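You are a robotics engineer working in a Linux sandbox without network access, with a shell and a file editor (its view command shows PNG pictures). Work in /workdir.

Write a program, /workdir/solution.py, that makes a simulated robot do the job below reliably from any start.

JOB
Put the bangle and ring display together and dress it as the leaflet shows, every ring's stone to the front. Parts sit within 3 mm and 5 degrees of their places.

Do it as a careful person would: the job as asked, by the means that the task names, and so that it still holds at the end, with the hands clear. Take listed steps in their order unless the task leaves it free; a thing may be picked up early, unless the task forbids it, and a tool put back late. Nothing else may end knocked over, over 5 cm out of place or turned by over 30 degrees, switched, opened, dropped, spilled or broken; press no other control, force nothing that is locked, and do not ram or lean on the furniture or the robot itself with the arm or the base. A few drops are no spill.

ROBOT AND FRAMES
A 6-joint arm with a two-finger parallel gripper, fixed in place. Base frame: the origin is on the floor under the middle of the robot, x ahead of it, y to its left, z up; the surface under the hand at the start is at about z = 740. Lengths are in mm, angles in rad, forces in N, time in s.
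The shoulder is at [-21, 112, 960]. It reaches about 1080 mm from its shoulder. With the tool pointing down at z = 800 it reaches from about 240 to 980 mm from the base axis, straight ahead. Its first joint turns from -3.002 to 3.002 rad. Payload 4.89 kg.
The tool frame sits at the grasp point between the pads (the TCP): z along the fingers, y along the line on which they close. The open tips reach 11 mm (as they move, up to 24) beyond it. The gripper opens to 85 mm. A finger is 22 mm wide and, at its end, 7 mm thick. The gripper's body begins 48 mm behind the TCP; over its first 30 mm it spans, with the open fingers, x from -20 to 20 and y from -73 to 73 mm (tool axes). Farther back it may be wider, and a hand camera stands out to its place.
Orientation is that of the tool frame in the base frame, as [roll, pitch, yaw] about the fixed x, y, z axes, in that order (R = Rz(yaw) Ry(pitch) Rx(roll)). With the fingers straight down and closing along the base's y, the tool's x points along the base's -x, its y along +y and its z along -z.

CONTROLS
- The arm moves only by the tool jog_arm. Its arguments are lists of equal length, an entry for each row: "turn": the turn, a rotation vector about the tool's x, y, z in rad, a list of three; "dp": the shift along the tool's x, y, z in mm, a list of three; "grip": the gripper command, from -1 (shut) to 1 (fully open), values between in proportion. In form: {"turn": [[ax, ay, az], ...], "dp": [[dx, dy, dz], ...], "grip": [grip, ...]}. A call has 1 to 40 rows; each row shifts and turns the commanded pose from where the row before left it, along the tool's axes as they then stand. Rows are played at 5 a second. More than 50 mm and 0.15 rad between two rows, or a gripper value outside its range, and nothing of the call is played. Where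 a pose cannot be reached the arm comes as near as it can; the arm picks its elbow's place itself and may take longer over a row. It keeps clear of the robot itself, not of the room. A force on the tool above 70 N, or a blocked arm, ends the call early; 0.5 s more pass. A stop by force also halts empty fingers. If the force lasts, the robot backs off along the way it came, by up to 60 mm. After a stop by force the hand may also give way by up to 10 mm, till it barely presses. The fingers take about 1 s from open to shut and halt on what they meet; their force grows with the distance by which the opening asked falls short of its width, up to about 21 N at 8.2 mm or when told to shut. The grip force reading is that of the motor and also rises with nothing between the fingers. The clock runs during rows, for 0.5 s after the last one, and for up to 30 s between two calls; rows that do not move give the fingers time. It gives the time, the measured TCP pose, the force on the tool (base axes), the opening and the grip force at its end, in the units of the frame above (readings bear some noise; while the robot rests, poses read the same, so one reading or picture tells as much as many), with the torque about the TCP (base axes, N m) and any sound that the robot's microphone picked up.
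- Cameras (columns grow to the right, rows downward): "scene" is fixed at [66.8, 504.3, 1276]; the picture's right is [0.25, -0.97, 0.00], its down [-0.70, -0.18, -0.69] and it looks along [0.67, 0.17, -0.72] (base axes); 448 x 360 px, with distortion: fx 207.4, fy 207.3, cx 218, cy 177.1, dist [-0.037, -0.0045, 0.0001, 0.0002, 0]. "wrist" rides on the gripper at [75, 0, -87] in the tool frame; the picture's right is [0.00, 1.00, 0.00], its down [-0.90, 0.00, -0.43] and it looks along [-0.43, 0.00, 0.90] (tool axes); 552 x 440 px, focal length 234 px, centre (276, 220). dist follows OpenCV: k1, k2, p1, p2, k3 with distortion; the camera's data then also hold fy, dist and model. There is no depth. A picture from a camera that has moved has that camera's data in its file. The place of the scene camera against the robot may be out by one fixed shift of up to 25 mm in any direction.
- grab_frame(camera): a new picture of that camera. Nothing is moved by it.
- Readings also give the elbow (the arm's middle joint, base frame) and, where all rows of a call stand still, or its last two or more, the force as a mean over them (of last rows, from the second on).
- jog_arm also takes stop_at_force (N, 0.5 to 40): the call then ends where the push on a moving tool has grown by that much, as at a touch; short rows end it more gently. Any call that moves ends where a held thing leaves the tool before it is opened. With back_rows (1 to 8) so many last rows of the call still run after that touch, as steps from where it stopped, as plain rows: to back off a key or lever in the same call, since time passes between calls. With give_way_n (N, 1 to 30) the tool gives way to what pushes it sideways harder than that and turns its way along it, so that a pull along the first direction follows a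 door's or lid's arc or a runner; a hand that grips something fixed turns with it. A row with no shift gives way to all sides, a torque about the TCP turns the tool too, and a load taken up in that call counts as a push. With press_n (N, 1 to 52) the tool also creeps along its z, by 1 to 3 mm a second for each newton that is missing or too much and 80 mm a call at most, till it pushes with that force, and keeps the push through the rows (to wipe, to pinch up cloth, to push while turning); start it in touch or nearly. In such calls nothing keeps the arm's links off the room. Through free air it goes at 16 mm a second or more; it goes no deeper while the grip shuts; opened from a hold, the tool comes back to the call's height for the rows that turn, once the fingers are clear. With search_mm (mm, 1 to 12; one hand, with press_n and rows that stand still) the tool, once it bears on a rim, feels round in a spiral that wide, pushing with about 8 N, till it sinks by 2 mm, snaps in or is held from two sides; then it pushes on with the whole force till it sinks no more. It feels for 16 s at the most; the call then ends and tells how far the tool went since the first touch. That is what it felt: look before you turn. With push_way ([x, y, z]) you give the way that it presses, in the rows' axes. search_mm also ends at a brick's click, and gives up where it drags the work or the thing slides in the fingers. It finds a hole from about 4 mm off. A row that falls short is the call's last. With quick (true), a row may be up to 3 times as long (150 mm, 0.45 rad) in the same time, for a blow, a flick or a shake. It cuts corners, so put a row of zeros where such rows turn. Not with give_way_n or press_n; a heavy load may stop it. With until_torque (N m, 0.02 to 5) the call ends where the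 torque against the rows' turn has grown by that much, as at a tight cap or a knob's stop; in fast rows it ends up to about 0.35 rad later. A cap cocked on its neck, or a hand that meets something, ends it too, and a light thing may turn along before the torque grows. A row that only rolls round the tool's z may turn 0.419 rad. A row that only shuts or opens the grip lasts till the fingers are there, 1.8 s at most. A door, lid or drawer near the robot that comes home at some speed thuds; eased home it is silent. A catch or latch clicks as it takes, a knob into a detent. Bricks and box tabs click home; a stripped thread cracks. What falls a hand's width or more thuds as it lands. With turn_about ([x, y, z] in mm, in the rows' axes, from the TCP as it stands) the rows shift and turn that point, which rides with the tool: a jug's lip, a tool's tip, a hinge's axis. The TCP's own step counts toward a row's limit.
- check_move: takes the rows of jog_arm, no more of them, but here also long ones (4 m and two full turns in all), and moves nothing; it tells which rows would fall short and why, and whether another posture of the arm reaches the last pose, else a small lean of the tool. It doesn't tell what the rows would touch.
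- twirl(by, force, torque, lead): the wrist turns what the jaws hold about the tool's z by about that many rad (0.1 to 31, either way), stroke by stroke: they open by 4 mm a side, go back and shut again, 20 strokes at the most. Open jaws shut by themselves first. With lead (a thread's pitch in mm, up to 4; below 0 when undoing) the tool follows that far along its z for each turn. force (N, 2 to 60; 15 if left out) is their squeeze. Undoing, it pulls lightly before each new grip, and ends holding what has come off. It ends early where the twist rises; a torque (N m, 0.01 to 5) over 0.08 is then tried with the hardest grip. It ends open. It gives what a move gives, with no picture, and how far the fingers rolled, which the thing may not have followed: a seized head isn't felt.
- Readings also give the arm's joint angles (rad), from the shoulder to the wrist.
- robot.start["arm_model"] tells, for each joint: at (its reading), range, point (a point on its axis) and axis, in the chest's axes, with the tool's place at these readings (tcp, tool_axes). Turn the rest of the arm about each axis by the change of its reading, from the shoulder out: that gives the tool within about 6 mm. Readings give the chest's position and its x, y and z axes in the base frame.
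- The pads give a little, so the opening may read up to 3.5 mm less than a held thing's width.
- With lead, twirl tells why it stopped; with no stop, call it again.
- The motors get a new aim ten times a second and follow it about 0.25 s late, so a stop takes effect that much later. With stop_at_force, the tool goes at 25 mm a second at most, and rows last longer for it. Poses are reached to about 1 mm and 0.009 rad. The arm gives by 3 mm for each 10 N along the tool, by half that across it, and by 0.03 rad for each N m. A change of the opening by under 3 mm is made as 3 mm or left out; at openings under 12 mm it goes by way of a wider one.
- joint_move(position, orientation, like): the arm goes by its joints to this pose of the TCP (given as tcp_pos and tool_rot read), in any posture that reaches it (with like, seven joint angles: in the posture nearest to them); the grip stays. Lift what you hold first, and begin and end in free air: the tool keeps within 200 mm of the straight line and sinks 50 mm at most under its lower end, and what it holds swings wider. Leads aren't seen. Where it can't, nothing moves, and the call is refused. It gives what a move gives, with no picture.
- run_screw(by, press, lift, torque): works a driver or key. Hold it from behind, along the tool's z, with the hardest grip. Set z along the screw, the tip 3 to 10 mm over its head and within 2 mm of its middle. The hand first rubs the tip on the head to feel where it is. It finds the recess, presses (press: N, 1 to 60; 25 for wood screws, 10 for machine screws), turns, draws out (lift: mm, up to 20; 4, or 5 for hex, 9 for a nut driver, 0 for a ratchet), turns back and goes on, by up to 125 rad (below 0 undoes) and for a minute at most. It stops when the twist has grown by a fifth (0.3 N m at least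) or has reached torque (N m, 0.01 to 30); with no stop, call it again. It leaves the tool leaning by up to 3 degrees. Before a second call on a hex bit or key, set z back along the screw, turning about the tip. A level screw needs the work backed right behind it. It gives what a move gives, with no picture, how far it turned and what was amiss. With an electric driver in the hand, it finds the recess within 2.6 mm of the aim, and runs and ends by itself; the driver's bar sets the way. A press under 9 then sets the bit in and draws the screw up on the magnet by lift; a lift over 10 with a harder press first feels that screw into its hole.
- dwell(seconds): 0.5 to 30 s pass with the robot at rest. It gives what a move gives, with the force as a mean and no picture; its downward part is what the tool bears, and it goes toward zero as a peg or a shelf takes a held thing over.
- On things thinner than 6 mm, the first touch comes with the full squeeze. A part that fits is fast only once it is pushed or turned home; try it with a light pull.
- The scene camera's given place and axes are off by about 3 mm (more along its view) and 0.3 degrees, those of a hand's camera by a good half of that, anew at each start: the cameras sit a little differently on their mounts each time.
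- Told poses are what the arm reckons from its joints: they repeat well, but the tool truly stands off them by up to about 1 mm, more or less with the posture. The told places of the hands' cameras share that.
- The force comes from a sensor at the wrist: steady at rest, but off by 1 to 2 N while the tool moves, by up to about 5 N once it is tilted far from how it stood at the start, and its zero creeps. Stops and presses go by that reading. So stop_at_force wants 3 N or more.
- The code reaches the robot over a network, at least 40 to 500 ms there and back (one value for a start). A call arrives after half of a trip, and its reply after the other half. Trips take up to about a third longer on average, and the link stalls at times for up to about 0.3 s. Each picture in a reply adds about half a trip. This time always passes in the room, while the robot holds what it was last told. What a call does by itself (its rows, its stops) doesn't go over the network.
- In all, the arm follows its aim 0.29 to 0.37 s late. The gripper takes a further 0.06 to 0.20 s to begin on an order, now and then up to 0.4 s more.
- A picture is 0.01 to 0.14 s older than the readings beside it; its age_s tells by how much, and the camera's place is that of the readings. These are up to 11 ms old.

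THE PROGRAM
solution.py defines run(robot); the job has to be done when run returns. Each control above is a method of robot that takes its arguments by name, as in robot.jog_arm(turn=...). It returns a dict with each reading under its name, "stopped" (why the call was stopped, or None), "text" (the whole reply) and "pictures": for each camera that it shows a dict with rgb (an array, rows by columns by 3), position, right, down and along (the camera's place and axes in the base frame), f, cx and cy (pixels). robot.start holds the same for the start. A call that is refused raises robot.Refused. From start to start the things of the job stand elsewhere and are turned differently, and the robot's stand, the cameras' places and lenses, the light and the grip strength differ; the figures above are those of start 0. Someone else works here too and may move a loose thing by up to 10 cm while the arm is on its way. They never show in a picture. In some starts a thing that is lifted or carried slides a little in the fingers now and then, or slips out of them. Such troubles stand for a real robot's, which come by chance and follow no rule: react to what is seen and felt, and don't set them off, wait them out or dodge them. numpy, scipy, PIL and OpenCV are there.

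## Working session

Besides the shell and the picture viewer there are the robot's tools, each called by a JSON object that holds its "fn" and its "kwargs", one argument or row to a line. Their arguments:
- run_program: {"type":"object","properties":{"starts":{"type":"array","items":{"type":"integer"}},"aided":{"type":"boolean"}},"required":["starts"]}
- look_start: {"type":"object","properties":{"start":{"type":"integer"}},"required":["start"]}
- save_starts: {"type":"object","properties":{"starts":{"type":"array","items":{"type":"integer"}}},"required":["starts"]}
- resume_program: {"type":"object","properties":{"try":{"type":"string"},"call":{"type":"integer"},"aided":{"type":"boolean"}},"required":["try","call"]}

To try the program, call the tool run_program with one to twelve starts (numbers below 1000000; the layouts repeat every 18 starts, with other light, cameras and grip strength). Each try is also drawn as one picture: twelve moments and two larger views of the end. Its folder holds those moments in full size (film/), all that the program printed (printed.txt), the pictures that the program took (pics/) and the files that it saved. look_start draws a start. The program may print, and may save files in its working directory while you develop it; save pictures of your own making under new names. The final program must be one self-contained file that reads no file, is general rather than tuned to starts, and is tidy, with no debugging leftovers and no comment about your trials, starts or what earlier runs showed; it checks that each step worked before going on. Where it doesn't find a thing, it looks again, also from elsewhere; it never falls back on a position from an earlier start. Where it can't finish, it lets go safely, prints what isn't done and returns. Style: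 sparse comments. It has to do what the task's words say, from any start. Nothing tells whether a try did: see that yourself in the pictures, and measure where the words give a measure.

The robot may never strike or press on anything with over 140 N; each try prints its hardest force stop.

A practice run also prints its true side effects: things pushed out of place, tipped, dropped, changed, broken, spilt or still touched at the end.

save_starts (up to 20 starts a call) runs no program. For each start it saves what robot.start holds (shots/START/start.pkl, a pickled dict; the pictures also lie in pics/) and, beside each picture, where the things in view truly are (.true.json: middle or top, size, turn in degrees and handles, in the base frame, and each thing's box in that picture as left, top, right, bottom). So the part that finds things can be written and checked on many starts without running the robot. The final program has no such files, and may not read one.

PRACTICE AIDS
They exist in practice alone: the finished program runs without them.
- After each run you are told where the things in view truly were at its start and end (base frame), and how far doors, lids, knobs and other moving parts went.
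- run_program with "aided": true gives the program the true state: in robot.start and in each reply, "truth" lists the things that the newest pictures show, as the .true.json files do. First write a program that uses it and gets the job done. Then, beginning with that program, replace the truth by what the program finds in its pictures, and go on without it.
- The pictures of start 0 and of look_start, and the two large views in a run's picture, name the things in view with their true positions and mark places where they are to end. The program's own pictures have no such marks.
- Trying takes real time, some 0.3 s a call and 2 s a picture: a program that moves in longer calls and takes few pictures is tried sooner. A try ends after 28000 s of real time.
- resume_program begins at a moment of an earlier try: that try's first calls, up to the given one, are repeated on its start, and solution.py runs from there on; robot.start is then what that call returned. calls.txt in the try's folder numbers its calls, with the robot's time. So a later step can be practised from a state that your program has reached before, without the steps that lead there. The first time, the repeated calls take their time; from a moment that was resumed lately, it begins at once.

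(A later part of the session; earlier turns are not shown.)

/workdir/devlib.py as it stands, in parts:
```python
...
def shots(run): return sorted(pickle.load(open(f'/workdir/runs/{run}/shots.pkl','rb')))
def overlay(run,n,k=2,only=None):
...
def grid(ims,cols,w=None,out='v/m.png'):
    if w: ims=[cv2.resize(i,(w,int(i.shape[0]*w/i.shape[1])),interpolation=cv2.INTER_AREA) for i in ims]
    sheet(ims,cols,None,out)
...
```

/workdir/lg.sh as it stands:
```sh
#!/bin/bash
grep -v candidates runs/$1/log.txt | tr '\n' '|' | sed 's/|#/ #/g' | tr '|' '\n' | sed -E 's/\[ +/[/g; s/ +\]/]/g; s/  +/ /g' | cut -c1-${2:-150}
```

```bash
cd /workdir && cat src/b_parts.py; sed -n 130,220p src/a_geom.py
```

```text
# ---------------------------------------------------------------- the kit
# Board axes: x along the row of pins, y towards the socket, so the front is -y.

BOARD_TOP, PIN_HEIGHT, PIN_Y, SOCKET_Y = 30.0, 13.0, -48.0, 50.0
PIN_X = (-112.0, -56.0, 0.0, 56.0, 112.0)
POST_BODY, TENON, BLOCK, BAR_HALF, BAR_RADIUS = 120.0, 22.0, 46.0, 128.0, 22.0
BANGLE_RADIUS, BANGLE_BORE, BANGLE_WIDTH = 37.0, 32.5, 15.0
CONE_RADIUS, CONE_FOOT, CONE_LOW, CONE_HIGH = 15.4, 16.5, 13.0, 3.0
RING_RADIUS, RING_BORE, RING_HEIGHT = 11.5, 9.0, 9.0
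CONE_HEIGHTS = {'short': 52.0, 'medium': 68.0, 'tall': 84.0}

# What the leaflet shows, in its order: places along the bar, and the pins from the left.
BANGLE_STEPS = ({'gilt': -54.0, 'red': 54.0}, {'green': -97.0, 'blue': 97.0})
CONE_ROW = ('short', 'medium', 'tall', 'medium', 'short')
RING_STEPS = (('orange', 'blue'), ('purple',), ('green', 'pink'))
RING_ROW = sum(RING_STEPS, ())


@lru_cache(None)
def shape(kind, variant=None):
    if kind == 'board':
        pins = [Round(2.5, 2.5, PIN_HEIGHT, shift(x, PIN_Y, BOARD_TOP + PIN_HEIGHT / 2)) for x in PIN_X]
        return [Box((300, 170, BOARD_TOP), shift(z=BOARD_TOP / 2), 'wood', 1.5)] + pins
    if kind == 'post':
        tenons = [Box((16, 16, TENON), shift(z=s * (POST_BODY + TENON) / 2), 'beech', 1.0) for s in (-1, 1)]
        return [Box((28, 28, POST_BODY), None, 'wood', 1.5)] + tenons
    if kind == 'bar':
        arm = BAR_HALF - BLOCK / 2
        arms = [Round(BAR_RADIUS, BAR_RADIUS, arm, spin(Y, turn) @ shift(z=BAR_HALF - arm / 2), 'cream', rounding=7.0)
                for turn in (-90, 90)]
        return [Box((BLOCK,) * 3, None, 'wood', 2.5)] + arms
    if kind == 'bangle':
        return [Round(35.6, 35.6, BANGLE_WIDTH, None, variant + ' glossy', BANGLE_BORE, 1.7)]
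    if kind == 'cone':
        h = CONE_HEIGHTS[variant] - 1
        return [Round(CONE_RADIUS, CONE_RADIUS, CONE_FOOT, shift(z=CONE_FOOT / 2), 'wood'),
                Round(CONE_LOW, CONE_HIGH, h - CONE_FOOT, shift(z=(h + CONE_FOOT) / 2), 'cream')]
    if kind == 'ring':
        facets = [Box((13.5, 3, 0.1), shift(0, -12.5, z), 'silver shiny') for z in (-4.3, 4.3)]
        return [Round(11.1, 11.1, RING_HEIGHT, None, variant + ' shiny', RING_BORE, 0.7),
                Box((13.5, 3, 8.6), shift(y=-12.5)), Dome((5.7, 5, 3.8), shift(y=-14), variant + ' glossy')] + facets
    if kind == 'leaflet':
        return [Box((423, 2, 303), spin(X, -29.6) @ shift(0, 1, 151.5), 'paper'),
                Box((423, 165, 2), shift(0, 82.5, 1))]
    raise ValueError(kind)


class Part:
    def __init__(self, kind, variant=None, T=None, pin=None):
        self.kind, self.variant, self.T, self.pin = kind, variant, T, pin
        self.shape = shape(kind, variant)
        self.mounted = False
        self.last = None

    def __str__(self):
        return f'{self.variant} {self.kind}' if self.variant else self.kind

    def solids(self, T=None):
        return placed(self.shape, self.T if T is None else T)

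    @property
    def skin(self):
        return part_skin(self.kind, self.variant)


@lru_cache(None)
def part_skin(kind, variant):
    return skin(shape(kind, variant), 5 if kind in ('ring', 'cone') else 8)


@lru_cache(None)
def symmetries(kind):
    """The turns that leave a part looking the same."""
    yaws = {'post': 90, 'bar': 180, 'bangle': 15, 'cone': 15}.get(kind, 360)
    flips = (0, 180) if kind in ('post', 'bangle', 'ring') else (0,)
    return [spin(Y, flip) @ spin(Z, yaw) for flip in flips for yaw in range(0, 360, yaws)]


def lookalikes(kind):
    """The turns that leave a part's outline the same, wherever the bar's mortise then faces."""
    return [S @ spin(X, roll) for S in symmetries(kind) for roll in range(0, 360, 90 if kind == 'bar' else 360)]


def most_like(T, place, kind):
    """Of the poses that a part of this kind can have at a place, the one turned most like T."""
    return max((place @ S for S in symmetries(kind)), key=lambda P: np.sum(P[:3, :3] * T[:3, :3]))


def home(part):
    """Where a part belongs, in the board's frame."""
    bar = shift(0, SOCKET_Y, BOARD_TOP + POST_BODY + BLOCK / 2)
    if part.kind == 'post':
        return shift(0, SOCKET_Y, BOARD_TOP + POST_BODY / 2)
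    if part.kind == 'bar':
        return bar
    if part.kind == 'bangle':
        return on_bar({**BANGLE_STEPS[0], **BANGLE_STEPS[1]}[part.variant])
    if part.kind == 'cone':
        return shift(PIN_X[part.pin], PIN_Y, BOARD_TOP)
    return on_cone(part.pin)


def on_cone(pin):
    """A ring seated on the cone of this pin, in the board's frame."""
    rise = (CONE_HEIGHTS[CONE_ROW[pin]] - CONE_FOOT) * (CONE_LOW - RING_BORE) / (CONE_LOW - CONE_HIGH)
    return shift(PIN_X[pin], PIN_Y, BOARD_TOP + CONE_FOOT + rise + RING_HEIGHT / 2 - 1.2)


def on_bar(x):
    """A bangle hanging from the bar, in the board's frame."""
    return shift(x, SOCKET_Y, BOARD_TOP + POST_BODY + BLOCK / 2 + BAR_RADIUS - BANGLE_BORE) @ spin(Y, 90)


def on_edge(part):
    return part.kind == 'ring' and abs(part.T[2, 2]) < 0.7


def upset(part):
    """Whether this is a cone on its side, a ring on its edge or the bar with its mortise not down."""
    return on_edge(part) or part.kind in ('cone', 'bar') and part.T[2, 2] < 0.7


def near(part, T, tolerance):
    """Whether the part stands at T, to within tolerance at every point."""
    P = np.array([(0, 0, 0), (0, 0, 37.0)]) if part.kind in ('bangle', 'cone') else part.skin
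    return np.linalg.norm(apply(part.T, P) - apply(T, P), axis=1).max() < tolerance
    def radius(self, z):
        t = np.clip(z / self.h, -1, 1)
        return self.low + (self.high - self.low) * (t + 1) / 2 + self.belly * (1 - t * t)

    def distance(self, P):
        r = np.hypot(P[..., 0], P[..., 1])
        side = r - self.radius(P[..., 2])
        if self.bore:
            side = np.maximum(side, self.bore - r)
        end = np.abs(P[..., 2]) - self.h
        outside = np.hypot(np.maximum(side, 0), np.maximum(end, 0))
        return outside + np.minimum(np.maximum(side, end), 0)

    def skin(self, step):
        levels = np.linspace(-self.h, self.h, int(np.ceil(2 * self.h / step)) + 1)
        hoops = [(self.radius(z), z) for z in levels]
        for z in (-self.h, self.h):
            hoops += [(r, z) for r in np.arange(self.bore, self.radius(z), step)]
        return np.vstack([circle(r, z, int(2 * np.pi * r / step) + 3) for r, z in hoops])


def skin(solids, step):
    return np.vstack([apply(s.at, s.skin(step)) for s in solids])


def placed(solids, T):
    return [(s, T @ s.at) for s in solids]


def moved(solid, T):
    solid = copy.copy(solid)
    solid.at = T @ solid.at
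    return solid


def distance(solids, P, far=60.0):
    """Distance of each point from the nearest of the placed solids, capped at far."""
    d = np.full(len(P), far)
    low, high = P.min(0), P.max(0)
    for s, T in solids:
        c = T[:3, 3]
        if np.linalg.norm(np.maximum(np.maximum(low - c, c - high), 0)) < s.reach + far:
            d = np.minimum(d, s.distance((P - c) @ T[:3, :3]))
    return d


# ---------------------------------------------------------------- the hand

def tip(width):
    """How far the finger tips reach beyond the TCP."""
    return float(np.interp(width, (0, 21, 30, 47, 60, 74, 85), (24, 24, 23.4, 21.3, 18.6, 15, 11)))


def link(a, b, depth, thickness):
    """A finger link between two (y, z) points."""
    a, b = np.array([0, *a]), np.array([0, *b])
    along = unit(b - a)
    at = pose((a + b) / 2, np.array([X, np.cross(along, X), along]).T)
    return Box((depth, thickness, np.linalg.norm(b - a) + thickness * 0.7), at)


@lru_cache(None)
def hand(width):
    y, z = width / 2, tip(width)
    knee = (53 + 0.14 * width, -58 - 0.32 * width)
    finger = [Box((22, 7, 38), shift(0, y + 3.5, z - 19)),
              link((y + 7, z - 19), (y + 24, z - 50), 14, 9),
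              link((y + 7, z - 40), (y + 24, z - 51), 27, 12),
              link((y + 8, z - 44), (13, -78), 39, 13),
              link((y + 25, z - 51), knee, 27, 13),
              link((31, -84), knee, 20, 13)]
    mirrored = [Box(2 * s.half, spin(Z, 180) @ s.at) for s in finger]
    return finger + mirrored + [Box((40, 44, 14), shift(z=-55)),
                                Box((40, 76, 20), shift(z=-70)),
                                Round(39, 39, 88, shift(z=-126)),
                                Box((26, 40, 44), shift(-46, 0, -97)),
                                Box((44, 14, 14), shift(54, 0, -109) @ spin(Y, -25.5)),
                                Box((28, 40, 26), shift(80, 0, -97) @ spin(Y, -25.5))]


SHUT_TIPS = skin(hand(0)[0:7:6], 5)
OPEN_PADS = [Box((22, 1.2, 26), shift(0, y, -2), 'black') for y in (-43.1, 43.1)]


@lru_cache(None)
def hand_skin(width):
    """Points on the hand, and the room that each should be given."""
    solids = hand(width)
    room = [0, 1, 2, 2, 3, 3] * 2 + [2, 3, 4, 5, 5, 6]
    points = [skin([s], 6 + 1.5 * r) for s, r in zip(solids, room)]
    return np.vstack(points), np.concatenate([np.full(len(p), r) for p, r in zip(points, room)])
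```

```bash
cd /workdir && sed -n 166,178p runs/032_start5/calls.txt | cut -c1-220; echo; sed -n 868,876p runs/032_start14/calls.txt | cut -c1-220; python -c "
from devlib import *
grid([overlay('032_start5',166),overlay('032_start5',180),overlay('032_start5',571),overlay('032_start14',868)],2,w=760)
"
```

```text
166 371.8 s grab_frame
167 392.9 s jog_arm
168 398.5 s jog_arm
169 400.9 s jog_arm
170 403.4 s jog_arm
171 404.6 s jog_arm
172 408.9 s jog_arm
173 410.1 s jog_arm
174 417.1 s jog_arm
175 417.2 s grab_frame
176 426.4 s jog_arm
177 429.6 s jog_arm
178 429.6 s grab_frame

868 2078.9 s grab_frame
869 2106.1 s jog_arm
870 2109.3 s jog_arm
871 2112.1 s jog_arm
872 2114.9 s jog_arm
873 2116.3 s jog_arm
874 2120.7 s jog_arm
875 2122.0 s jog_arm
876 2127.3 s jog_arm
```

View /workdir/v/m.png

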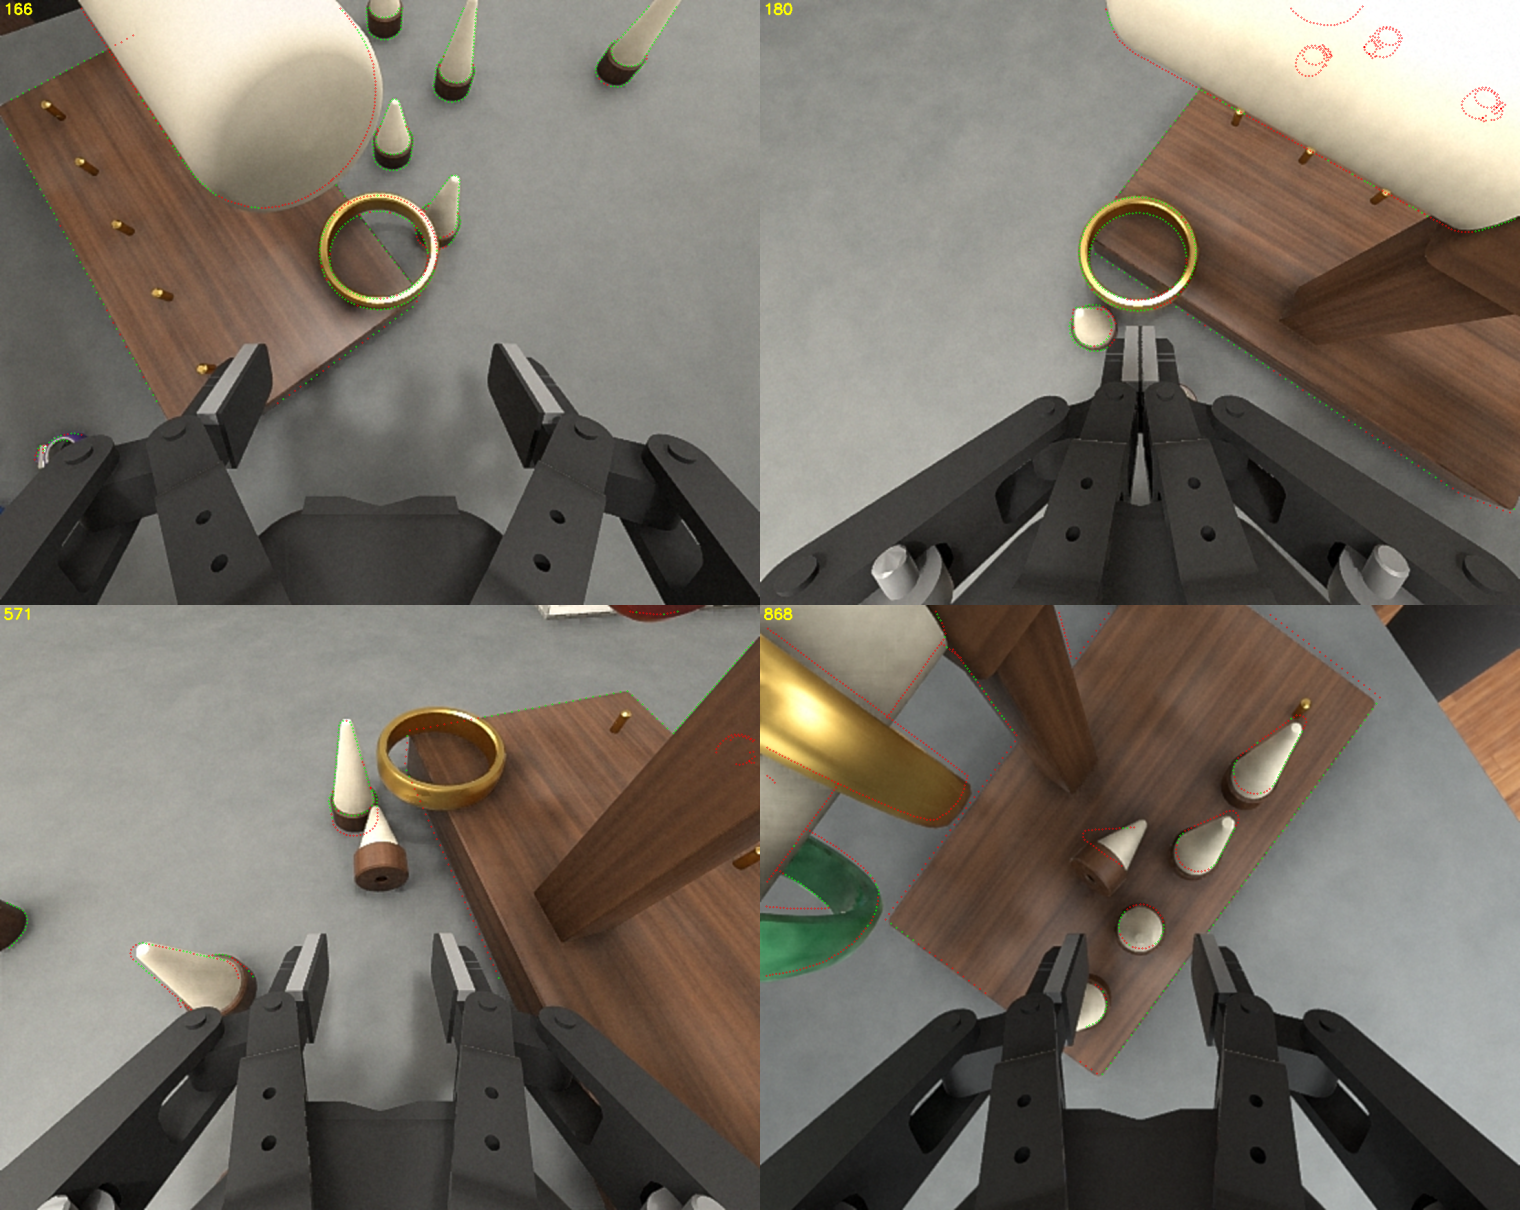

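```bash
cd /workdir && ./lg.sh 032_start5 210 | awk '/shove short cone 28.46/{f=1} f{print; n++} n>26{exit}'; python -c "
from devlib import *
S=[n for n in shots('032_start5') if n>572][:6]
grid([overlay('032_start5',n) for n in S],3,w=560)
"
```

```text
 shove short cone 28.462924413557076 [133.52 40.33 -19.65 -3.5] [-55.09 58.01 0.]
FIND short cone [213.1 528.7 753.42] #581 #583
 patches [(0.45, ([221., 549., 740.])), (0.26, ([261., 536., 740.])), (0.09, ([267., 526., 770.]))] #585 #587 #589
 examine short cone 0.92 0.42 [206.39 535.86 752.78] [0.81 0.59 0.03] [] #591 #593 #597
 examine short cone 0.8 0.42 [206.49 536.52 753.4] [-0.53 -0.85 0.08] [] #600 #602 #604
 sight short cone 0.11 [3.05 -3. 0.] [0. 0. -0.]
 patches [(0.38, ([216., 546., 740.])), (0.22, ([283., 584., 740.]))] #606 #608 #610
 examine short cone 0.8 0.42 [206.37 537.27 753.06] [-0.53 -0.84 0.14] [] #612 #614 #616 #618
 sight short cone 0.12 [2.94 -2.01 0.] [0. 0. -0.] #620
 sight short cone 0.45 [-2.33 3.83 0.] [-3.06 -2.89 -12.13]
 patches [(0.48, ([222., 546., 740.])), (0.1, ([200., 543., 740.]))] #622 #624 #626
 sight short cone 0.44 [-1.31 -0.95 0.] [0.81 0.67 3.]
 patches [(0.29, ([224., 562., 740.])), (0.25, ([211., 537., 740.]))] #628 #630
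 patches [(0.45, ([215., 551., 740.])), (0.27, ([-65., 834., 740.]))] #632 #635 #637
 examine short cone 0.06 0.42 [-84.39 828.13 778.04] [0.25 -0.74 -0.62] [] #639 #641
 patches [(0.3, ([235., 556., 740.])), (0.26, ([200., 536., 740.]))] #643 #646
 patches [] #648 #650
 patches [] #652 #654
 patches [] #656 #659
 patches [(0.16, ([540., -167., 740.])), (0.15, ([573., -170., 740.]))] #662 #666 #670
 examine short cone 0.04 0.42 [487.87 -181.21 763.91] [0.81 0.58 0.06] [] #673 #677 #681
 examine short cone 0.05 0.42 [524.89 -188.15 748.6] [-0.65 -0.76 0.11] []
FOUND short cone dt 285 true ([72.0, 477.0, 766.0], 0) est None call 681
TROUBLE short cone the short cone was not found #683
 sight medium cone 0.86 [0.78 7.73 0.] [0. 0. -0.] #685
 sight tall cone 0.87 [-1.21 -0.41 0.] [0. 0. -0.] #687
 sight medium cone 0.85 [-0.82 -0.17 0.] [0. 0. -0.] #690
```

View /workdir/v/m.png

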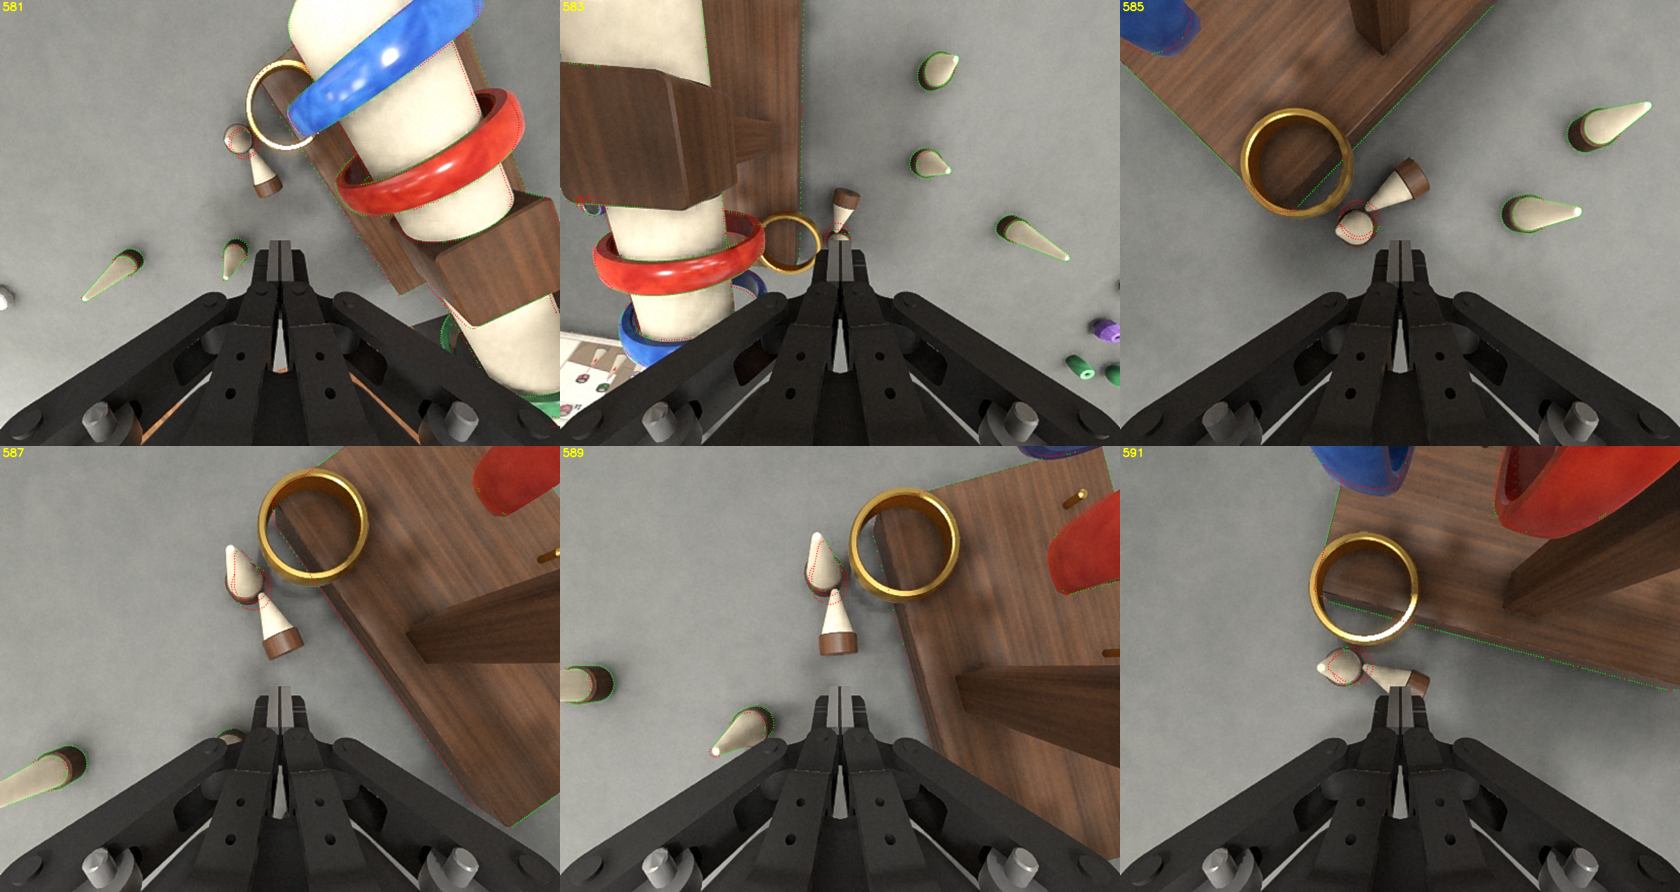

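```bash
cd /workdir && grep -n -A22 "^def misfit" src/*.py; grep -n -A28 "^def filling" src/*.py; grep -n -A22 "    def gap" src/c_arm.py; grep -n -A22 "^def support" src/d_vision.py; grep -n -A16 "^def outline" src/d_vision.py
```

```text
src/e_find.py:185:def misfit(part, T, views):
src/e_find.py-186-    """A penalty for taking the cone at T to be of this size, if another size covers its cream better."""
src/e_find.py-187-    if part.kind != 'cone':
src/e_find.py-188-        return 0.0
src/e_find.py-189-    fills = {size: sum(((v.colour('cream') - 0.35) * v.open * v.cover(placed(shape('cone', size)[1:], T))).sum() for v in views)
src/e_find.py-190-             for size in CONE_HEIGHTS}
src/e_find.py-191-    return min(3 * (1 - fills[part.variant] / max(*fills.values(), 1)), 0.6)
src/e_find.py:88:def filling(part, views, point, known):
src/e_find.py-89-    """Poses near a point, at any slant, in which the part lies over most of its own colours."""
src/e_find.py-90-    random, marks, found = np.random.default_rng(0), [], []
src/e_find.py-91-    middle = part.skin.mean(0)
src/e_find.py-92-    size = np.linalg.norm(part.skin - middle, axis=1).max()
src/e_find.py-93-    for colour in sorted({s.colour for s in part.shape if s.colour} - {'silver shiny'}):
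src/e_find.py-94-        points = skin([s for s in part.shape if s.colour == colour], 4) - middle
src/e_find.py-95-        alike = [(s, T) for s, T in known if s.colour and s.colour.split()[0] == colour.split()[0]]
src/e_find.py-96-        maps = [v.colour(colour) * v.open * (1 - 0.6 * v.cover(alike, 1)) for v in views]
src/e_find.py-97-        marks.append((random.permutation(points)[:32], maps))
src/e_find.py-98-    for _ in range(4):
src/e_find.py-99-        turns, at = Rotation.from_quat(random.normal(size=(1200, 4))), point + random.normal(0, 8 + size / 3, (1200, 3))
src/e_find.py-100-        for spread in (0.4, 0.3, 0.2, 0.14, 0.1, 0.06, 0.04, 0.0):
src/e_find.py-101-            clouds = [at[:, None] + points @ turns.inv().as_matrix() for points, _ in marks]
src/e_find.py-102-            score = (np.concatenate(clouds, 1)[..., 2].min(1) - TABLE).clip(None, 0) / 20
src/e_find.py-103-            for cloud, (_, maps) in zip(clouds, marks):
src/e_find.py-104-                score += np.mean([sample(cv2.GaussianBlur(sure, (0, 0), 0.8 + spread * size / 5), v.project(cloud)).mean(1)
src/e_find.py-105-                                  for v, sure in zip(views, maps)], axis=0)
src/e_find.py-106-            best = np.repeat(np.argsort(-score)[:40], 30)
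src/e_find.py-107-            turns = Rotation.from_rotvec(random.normal(0, spread, (1200, 3))) * turns[best]
src/e_find.py-108-            at = at[best] + random.normal(0, spread * size / 2, (1200, 3))
src/e_find.py-109-        T = pose(at[0], turns[0].as_matrix()) @ pose(-middle)
src/e_find.py-110-        axis, period = {'post': (Z, 90), 'bar': (X, 90), 'ring': (Z, 360)}.get(part.kind, (Z, 1))
src/e_find.py-111-        found += [T @ spin(axis, roll) for roll in range(0, period, 15)]
src/e_find.py-112-    return found
src/e_find.py-113-
src/e_find.py-114-
src/e_find.py-115-def nearest_views(views, point, count=4):
src/e_find.py-116-    """The closest views that have the point in sight."""
203:    def gap(self, T, width, solids, load=None, q=None):
204-        """Least clearance of arm, hand and load at the tool pose T: from things, and from the table."""
205-        q = self.links.inverse(T) if q is None else q
206-        if q is None:
207-            return -99.0, -99.0
208-        points, room = hand_skin(int(round(width)))
209-        P = apply(T, points)
210-        things, table = (distance(solids, P) - room).min(), (P[:, 2] - room).min() - TABLE
211-        if load is not None:
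212-            L = apply(T, load)
213-            things = min(things, distance(solids, L).min())
214-            P = np.vstack([P[::5], L[::3]])
215-        else:
216-            P = P[::5]
217-        inner, forearm, outer = self.links.spheres(q)
218-        C, r = (np.concatenate(v) for v in zip(inner, forearm, outer))
219-        things = min(things, (distance(solids, C[4:], 130.0) - r[4:]).min() - 4)
220-        table = min(table, (C[4:, 2] - r[4:]).min() - TABLE - 12)
221-        for W in self.walls:
222-            things = min(things, W[:3, 3] @ W[:3, 0] - max((P @ W[:3, 0]).max(), (C @ W[:3, 0] + r).max()) - 10)
223-        for A, spare, (B, radii) in ((P, 12, inner), (P, 8, forearm), (outer[0], 60, inner)):
224-            things = min(things, (np.linalg.norm(A[:, None] - B, axis=2) - radii).min() - spare)
225-        return things, table
--
250:    def gaps(self, q):
251-        T = self.links.forward(q)
252-        things, table = self.room.gap(T, self.width, self.solids, self.load, q)
253-        if self.load is not None:
254-            table = min(table, apply(T, self.load)[:, 2].min() - TABLE)
255-        return T[:3, 3], things, table
256-
257-    def free(self, q):
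258-        """Whether a posture has room enough; close to the ends it needs little more than they have."""
259-        point, things, table = self.gaps(q)
260-        room = min(self.MARGIN, *(0.7 * min(*gaps, self.MARGIN) - 1.5 + 0.12 * np.linalg.norm(point - end)
261-                                  for end, *gaps in self.ends))
262-        rise = min(self.height, *(above - 30 + 0.8 * np.linalg.norm((point - end)[:2]) for end, _, above in self.ends))
263-        return things >= room and table >= max(room, rise) and self.room.allows(q, self.spare)
264-
265-    def passable(self, a, b):
266-        key = a.tobytes() + b.tobytes()
267-        if key not in self.known:
268-            turn = np.abs(b - a)
269-            n = int((apart(self.links.forward(a), self.links.forward(b)) + 130 * turn[3:].sum() + 150 * turn[:3].sum()) / 22) + 2
270-            self.known[key] = all(self.free(a + (b - a) * i / n) for i in sorted(range(1, n), key=lambda i: i % 4))
271-        return self.known[key]
272-
305:def support(solids, T, views, others=(), slack=1.2):
306-    """The share of the visible outline that lies on a fitting edge, and the number of points judged."""
307-    votes = {}
308-    for colour, vote, _ in ballots(solids, T, views, others, slack):
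309-        votes.setdefault(colour, []).append(vote)
310-    if not votes:
311-        return 0.0, 0
312-    votes = [np.concatenate(v) for v in votes.values()]
313-    mean = np.average([np.log(v.mean() + 0.04) for v in votes], weights=[len(v) ** 0.5 for v in votes])
314-    return float(np.exp(mean) - 0.04), sum(map(len, votes))
315-
316-
317-def anchored(solids, T, views, others=(), slack=1.5):
318-    """The share of fitting outline along the shape's x or along its y, whichever is less."""
319-    fitting, judged = np.zeros(2), np.full(2, 4.0)
320-    for _, vote, normals in ballots(solids, T, views, others, slack):
321-        fitting += vote @ normals[:, :2] ** 2
322-        judged += (normals[:, :2] ** 2).sum(0)
323-    return (fitting / judged).min()
176:def outline(view, solids, C, others=()):
177-    """Visible outline points of a shape whose pose in the camera's frame is C, solid by solid."""
178-    found = []
179-    for s in solids:
180-        if s.colour is None:
181-            continue
182-        P, N = rim(view, apply(s.at, s.corners), C)
183-        if len(P) == 0:
184-            continue
185-        if getattr(s, 'bore', 0):
186-            for H, M in mouth(view, s, C):
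187-                P, N = np.vstack([P, H]), np.vstack([N, M])
188-        uv = view.pixels(apply(C, P))
189-        keep = sample(view.open, uv) > 0.99
190-        P, N = P[keep], N[keep]
191-        if len(P):
192-            W = apply(view.camera @ C, P)
```

```bash
cd /workdir && sed -n 60,306p src/c_arm.py
```

```text
                                (0.4, -0.6, -0.6, -0.34, -0.26, -0.23, -0.14, -0.05, 0.07, 0.3))

    def spheres(self, q):
        """Centres and radii that cover the upper arm and forearm, and the wrist."""
        n, u, z, elbow, knuckle, wrist = self.chain(q)

        def string(*runs):
            P = [np.linspace(a, b, count) for a, b, count, _ in runs]
            return np.vstack(P), np.concatenate([np.full(count, r) for _, _, count, r in runs])

        corner = knuckle + self.side * n
        inner = string((self.base - 150 * Z, self.base + 20 * Z, 4, 75),
                       (self.base + 138 * n, elbow + 138 * n, 11, 62),
                       (elbow - 20 * n, elbow + 138 * n, 4, 62))
        forearm = string((elbow, knuckle, 13, 46))
        outer = string((knuckle - 25 * n, corner, 6, 47), (corner - 25 * u, wrist, 5, 47),
                       (wrist - 25 * z, wrist + 70 * z, 4, 44))
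        return inner, forearm, outer


class Arm:
    """Moves the robot and keeps its latest readings."""

    def __init__(self, robot):
        self.robot = robot
        self.links = Linkage(robot.start)
        self.read(robot.start)
        self.aim, self.trail, self.grip = self.T, [], 1.0
        self.mount = inv(self.T) @ camera_pose(robot.start['pictures']['wrist'])

    def read(self, reply):
        self.reply = reply
        self.T = pose(reply['tcp_pos'], Rotation.from_euler('xyz', reply['tool_rot']).as_matrix())
        self.q = np.array(reply['joint angles'])[self.links.joints]
        self.width = reply['width']
        self.force = np.array(reply['force'])
        return reply['stopped']

    def rows(self, poses):
        steps = [inv(a) @ b for a, b in zip([self.aim] + poses, poses)]
        return {'turn': [rotvec(s).tolist() for s in steps], 'dp': [s[:3, 3].tolist() for s in steps],
                'grip': [self.grip] * len(steps)}

    def follow(self, poses, **options):
        """Plays one row for each pose; returns why it stopped, or None."""
        for i in range(0, len(poses), 40):
            chunk = poses[i:i + 40]
            stopped = self.read(self.robot.jog_arm(**self.rows(chunk), **options))
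            if not stopped and 'out of reach' in self.reply['text']:
                stopped = 'a pose is out of reach'
            self.aim = self.T if stopped or 'press_n' in options else chunk[-1]
            if stopped:
                return stopped
        if np.linalg.norm(self.force) < 8:
            self.aim = blend(self.aim, self.T, 0.15 if apart(self.aim, self.T) < 4 else 1.0)
        return None

    def refused(self, path):
        """The first posture of a joint path that the robot's own body rules out, or None."""
        shares = np.linspace(0, 1, 36 // (len(path) - 1) + 1)[1:]
        postures = [a + (b - a) * t for a, b in zip(path, path[1:]) for t in shares]
        if any(self.links.mast_room(q) < 0.1 or q[2] > 2.4 for q in postures):
            with suppress(self.robot.Refused):
                reply = self.robot.check_move(**self.rows([self.links.forward(q) for q in postures]))
                row = re.search(r'fall short: row (\d+)', reply['text'])
                return postures[int(row.group(1)) - 1] if row else None
        return None

    def line(self, T, step=25.0, rest=1, **options):
        D = inv(self.aim) @ T
        n = int(max(np.linalg.norm(D[:3, 3]) / step, np.linalg.norm(rotvec(D)) / 0.1)) + 1
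        return self.follow([blend(self.aim, T, (i + 1) / n) for i in range(n)] + [T] * rest, **options)

    def run_path(self, path, T):
        """Follows a joint path that ends at the pose T, easing in and out of each corner."""
        poses = []
        for a, b in zip(path, path[1:]):
            probe = [self.links.forward(a + (b - a) * t) for t in np.linspace(0, 1, 13)]
            steps = [inv(A) @ B for A, B in zip(probe, probe[1:])]
            rate = max(max(np.linalg.norm(s[:3, 3]) / 44, np.linalg.norm(rotvec(s)) / 0.13) for s in steps)
            n = int(12 * rate) + 3
            speed = np.minimum(np.minimum(np.arange(1, n + 1), np.arange(n, 0, -1)), 2.0)
            poses += [self.links.forward(a + (b - a) * t) for t in np.cumsum(speed) / speed.sum()]
        self.trail = [self.aim] + poses
        return self.follow(poses[:-1] + [T, T])

    def retrace(self):
        """After a stop, goes a little way back along the path last run."""
        reached = np.argmin([apart(T, self.T) + 150 * np.linalg.norm(rotvec(inv(T) @ self.T)) for T in self.trail])
        for T in self.trail[:max(reached, 1)][:-4:-1]:
            self.line(T)

    def jaws(self, opening):
        self.grip = float(np.clip(opening / 42.5 - 1, -1, 1))
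        return self.follow([self.aim] * 2)


# ---------------------------------------------------------------- room and routes

class Room:
    """What stands where, and how much room that leaves the arm."""

    def __init__(self, links):
        self.links = links
        self.parts = []
        self.ground = None
        self.barred, self.walls = [], []
        self.fixed = placed([Box((390, 380, 200))], shift(-5, 0, links.base[2] - 260))

    def solids(self, without=()):
        return self.fixed + [s for p in self.parts if p not in without and p.T is not None for s in p.solids()]

    @staticmethod
    def unlike(a, b):
        return np.linalg.norm((a - b) * (1, 1, 1, 0.4, 0.4, 0.2))

    def bar(self, q, now):
        """Rules out the postures round q, but not the present one."""
        self.barred.append((q, min(0.25, 0.8 * self.unlike(q, now))))

    def leeway(self, q):
        """How far a posture is from the mast and from those that are ruled out."""
        return min([self.links.mast_room(q)] + [self.unlike(q, centre) - radius for centre, radius in self.barred])

    def allows(self, q, spare=0.0):
        return q is not None and self.leeway(q) > spare

    def mark_ground(self):
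        """Notes the stretch of table that the kit covers."""
        P = np.vstack([apply(T, s.corners) for p in self.parts if p.T is not None for s, T in p.solids()])
        self.ground = cv2.convexHull(P[:, :2].astype(np.float32))

    def on_ground(self, points):
        return all(cv2.pointPolygonTest(self.ground, (float(x), float(y)), True) > -40 for x, y, _ in points)

    def stray(self, points):
        """How far the points lie outside the space between the robot and the kit."""
        if self.ground is None:
            return 0.0
        around = circle(300, 0, 8)[:, None, :2] + self.links.base[:2]
        fence = cv2.convexHull(np.vstack([self.ground, around]).astype(np.float32))
        return max(0.0, *(-cv2.pointPolygonTest(fence, (float(p[0]), float(p[1])), True) for p in points))

    def gap(self, T, width, solids, load=None, q=None):
        """Least clearance of arm, hand and load at the tool pose T: from things, and from the table."""
        q = self.links.inverse(T) if q is None else q
        if q is None:
            return -99.0, -99.0
        points, room = hand_skin(int(round(width)))
        P = apply(T, points)
        things, table = (distance(solids, P) - room).min(), (P[:, 2] - room).min() - TABLE
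        if load is not None:
            L = apply(T, load)
            things = min(things, distance(solids, L).min())
            P = np.vstack([P[::5], L[::3]])
        else:
            P = P[::5]
        inner, forearm, outer = self.links.spheres(q)
        C, r = (np.concatenate(v) for v in zip(inner, forearm, outer))
        things = min(things, (distance(solids, C[4:], 130.0) - r[4:]).min() - 4)
        table = min(table, (C[4:, 2] - r[4:]).min() - TABLE - 12)
        for W in self.walls:
            things = min(things, W[:3, 3] @ W[:3, 0] - max((P @ W[:3, 0]).max(), (C @ W[:3, 0] + r).max()) - 10)
        for A, spare, (B, radii) in ((P, 12, inner), (P, 8, forearm), (outer[0], 60, inner)):
            things = min(things, (np.linalg.norm(A[:, None] - B, axis=2) - radii).min() - spare)
        return things, table

    def raised(self, q, height):
        """A posture higher by height, drawn in or pushed out as far as its reach asks."""
        T = shift(z=height) @ self.links.forward(q)
        inward = unit((self.links.base - T[:3, 3]) * (1, 1, 0))
        for pull in sorted(range(-220, 240, 20), key=abs):
            r = self.links.inverse(pose(inward * pull) @ T, 0.0)
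            if self.allows(r, 0.08) and r[2] > min(q[2], 0.45) and abs(r[5] - q[5]) < 1.5:
                return r
        return q


class Route:
    """A joint path with room to spare that keeps well above the table between its ends, where it can."""

    MARGIN = 22.0

    def __init__(self, room, start, goal, width, load):
        self.room, self.links, self.solids = room, room.links, room.solids()
        self.start, self.goal, self.width, self.load = start, goal, width, load
        self.ends = [self.gaps(q) for q in (start, goal)]
        self.spare = min(room.leeway(start) - 0.02, 0.0)
        self.height, self.known = 0.0, {}

    def gaps(self, q):
        T = self.links.forward(q)
        things, table = self.room.gap(T, self.width, self.solids, self.load, q)
        if self.load is not None:
            table = min(table, apply(T, self.load)[:, 2].min() - TABLE)
        return T[:3, 3], things, table

    def free(self, q):
        """Whether a posture has room enough; close to the ends it needs little more than they have."""
        point, things, table = self.gaps(q)
        room = min(self.MARGIN, *(0.7 * min(*gaps, self.MARGIN) - 1.5 + 0.12 * np.linalg.norm(point - end)
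                                  for end, *gaps in self.ends))
        rise = min(self.height, *(above - 30 + 0.8 * np.linalg.norm((point - end)[:2]) for end, _, above in self.ends))
        return things >= room and table >= max(room, rise) and self.room.allows(q, self.spare)

    def passable(self, a, b):
        key = a.tobytes() + b.tobytes()
            turn = np.abs(b - a)
            n = int((apart(self.links.forward(a), self.links.forward(b)) + 130 * turn[3:].sum() + 150 * turn[:3].sum()) / 22) + 2
            self.known[key] = all(self.free(a + (b - a) * i / n) for i in sorted(range(1, n), key=lambda i: i % 4))

    def arch(self, a, b):
        """A path from a to b that goes straight, or up, across and down."""
        for level in TABLE + np.array([0, 80, 130, 170, 220, 290, 360]):
            rises = [(q, level - self.links.forward(q)[2, 3]) for q in (a, b)]
            path = [a, *(self.room.raised(q, rise) for q, rise in rises if rise > 0), b]
            if all(self.passable(*leg) for leg in zip(path, path[1:])):
                return path
        return None

    def exits(self, q):
        """The posture q, and roomy ones that can be reached straight from it."""
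        random, T, found = np.random.default_rng(len(self.room.barred)), self.links.forward(q), []
        for size in np.tile((0.5, 1.0, 1.5), 30):
            step = random.normal(0, 45, 3) + (0, 0, 50) - T[:3, 2] * random.uniform(0, 90)
            r = self.links.inverse(pose(size * step) @ T @ spin(unit(random.normal(size=3)), size * random.uniform(0, 20)))
            if r is not None and abs(r[5] - q[5]) < 1.5 and len(found) < 16 and self.free(r) and self.passable(q, r):
                found.append(r)
        return [q] + sorted(found, key=lambda r: 20 * self.room.unlike(q, r) - min(self.gaps(r)[1:]))[:7]

    def detour(self):
        pairs = itertools.product(enumerate(self.exits(self.start)), enumerate(self.exits(self.goal)))
        for (_, a), (_, b) in sorted(pairs, key=lambda pair: pair[0][0] + pair[1][0]):
            path = self.arch(a, b)
            if path:
                return [self.start, *path, self.goal]
        return None

    def find(self):
        for height in (95.0, 0.0):
            self.height, self.known = height, {}
            path = self.arch(self.start, self.goal) or self.detour()
            if path:
                return [q for q, before in zip(path[:-1], [None] + path) if q is not before and q is not self.goal] + [self.goal]
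        return None
```

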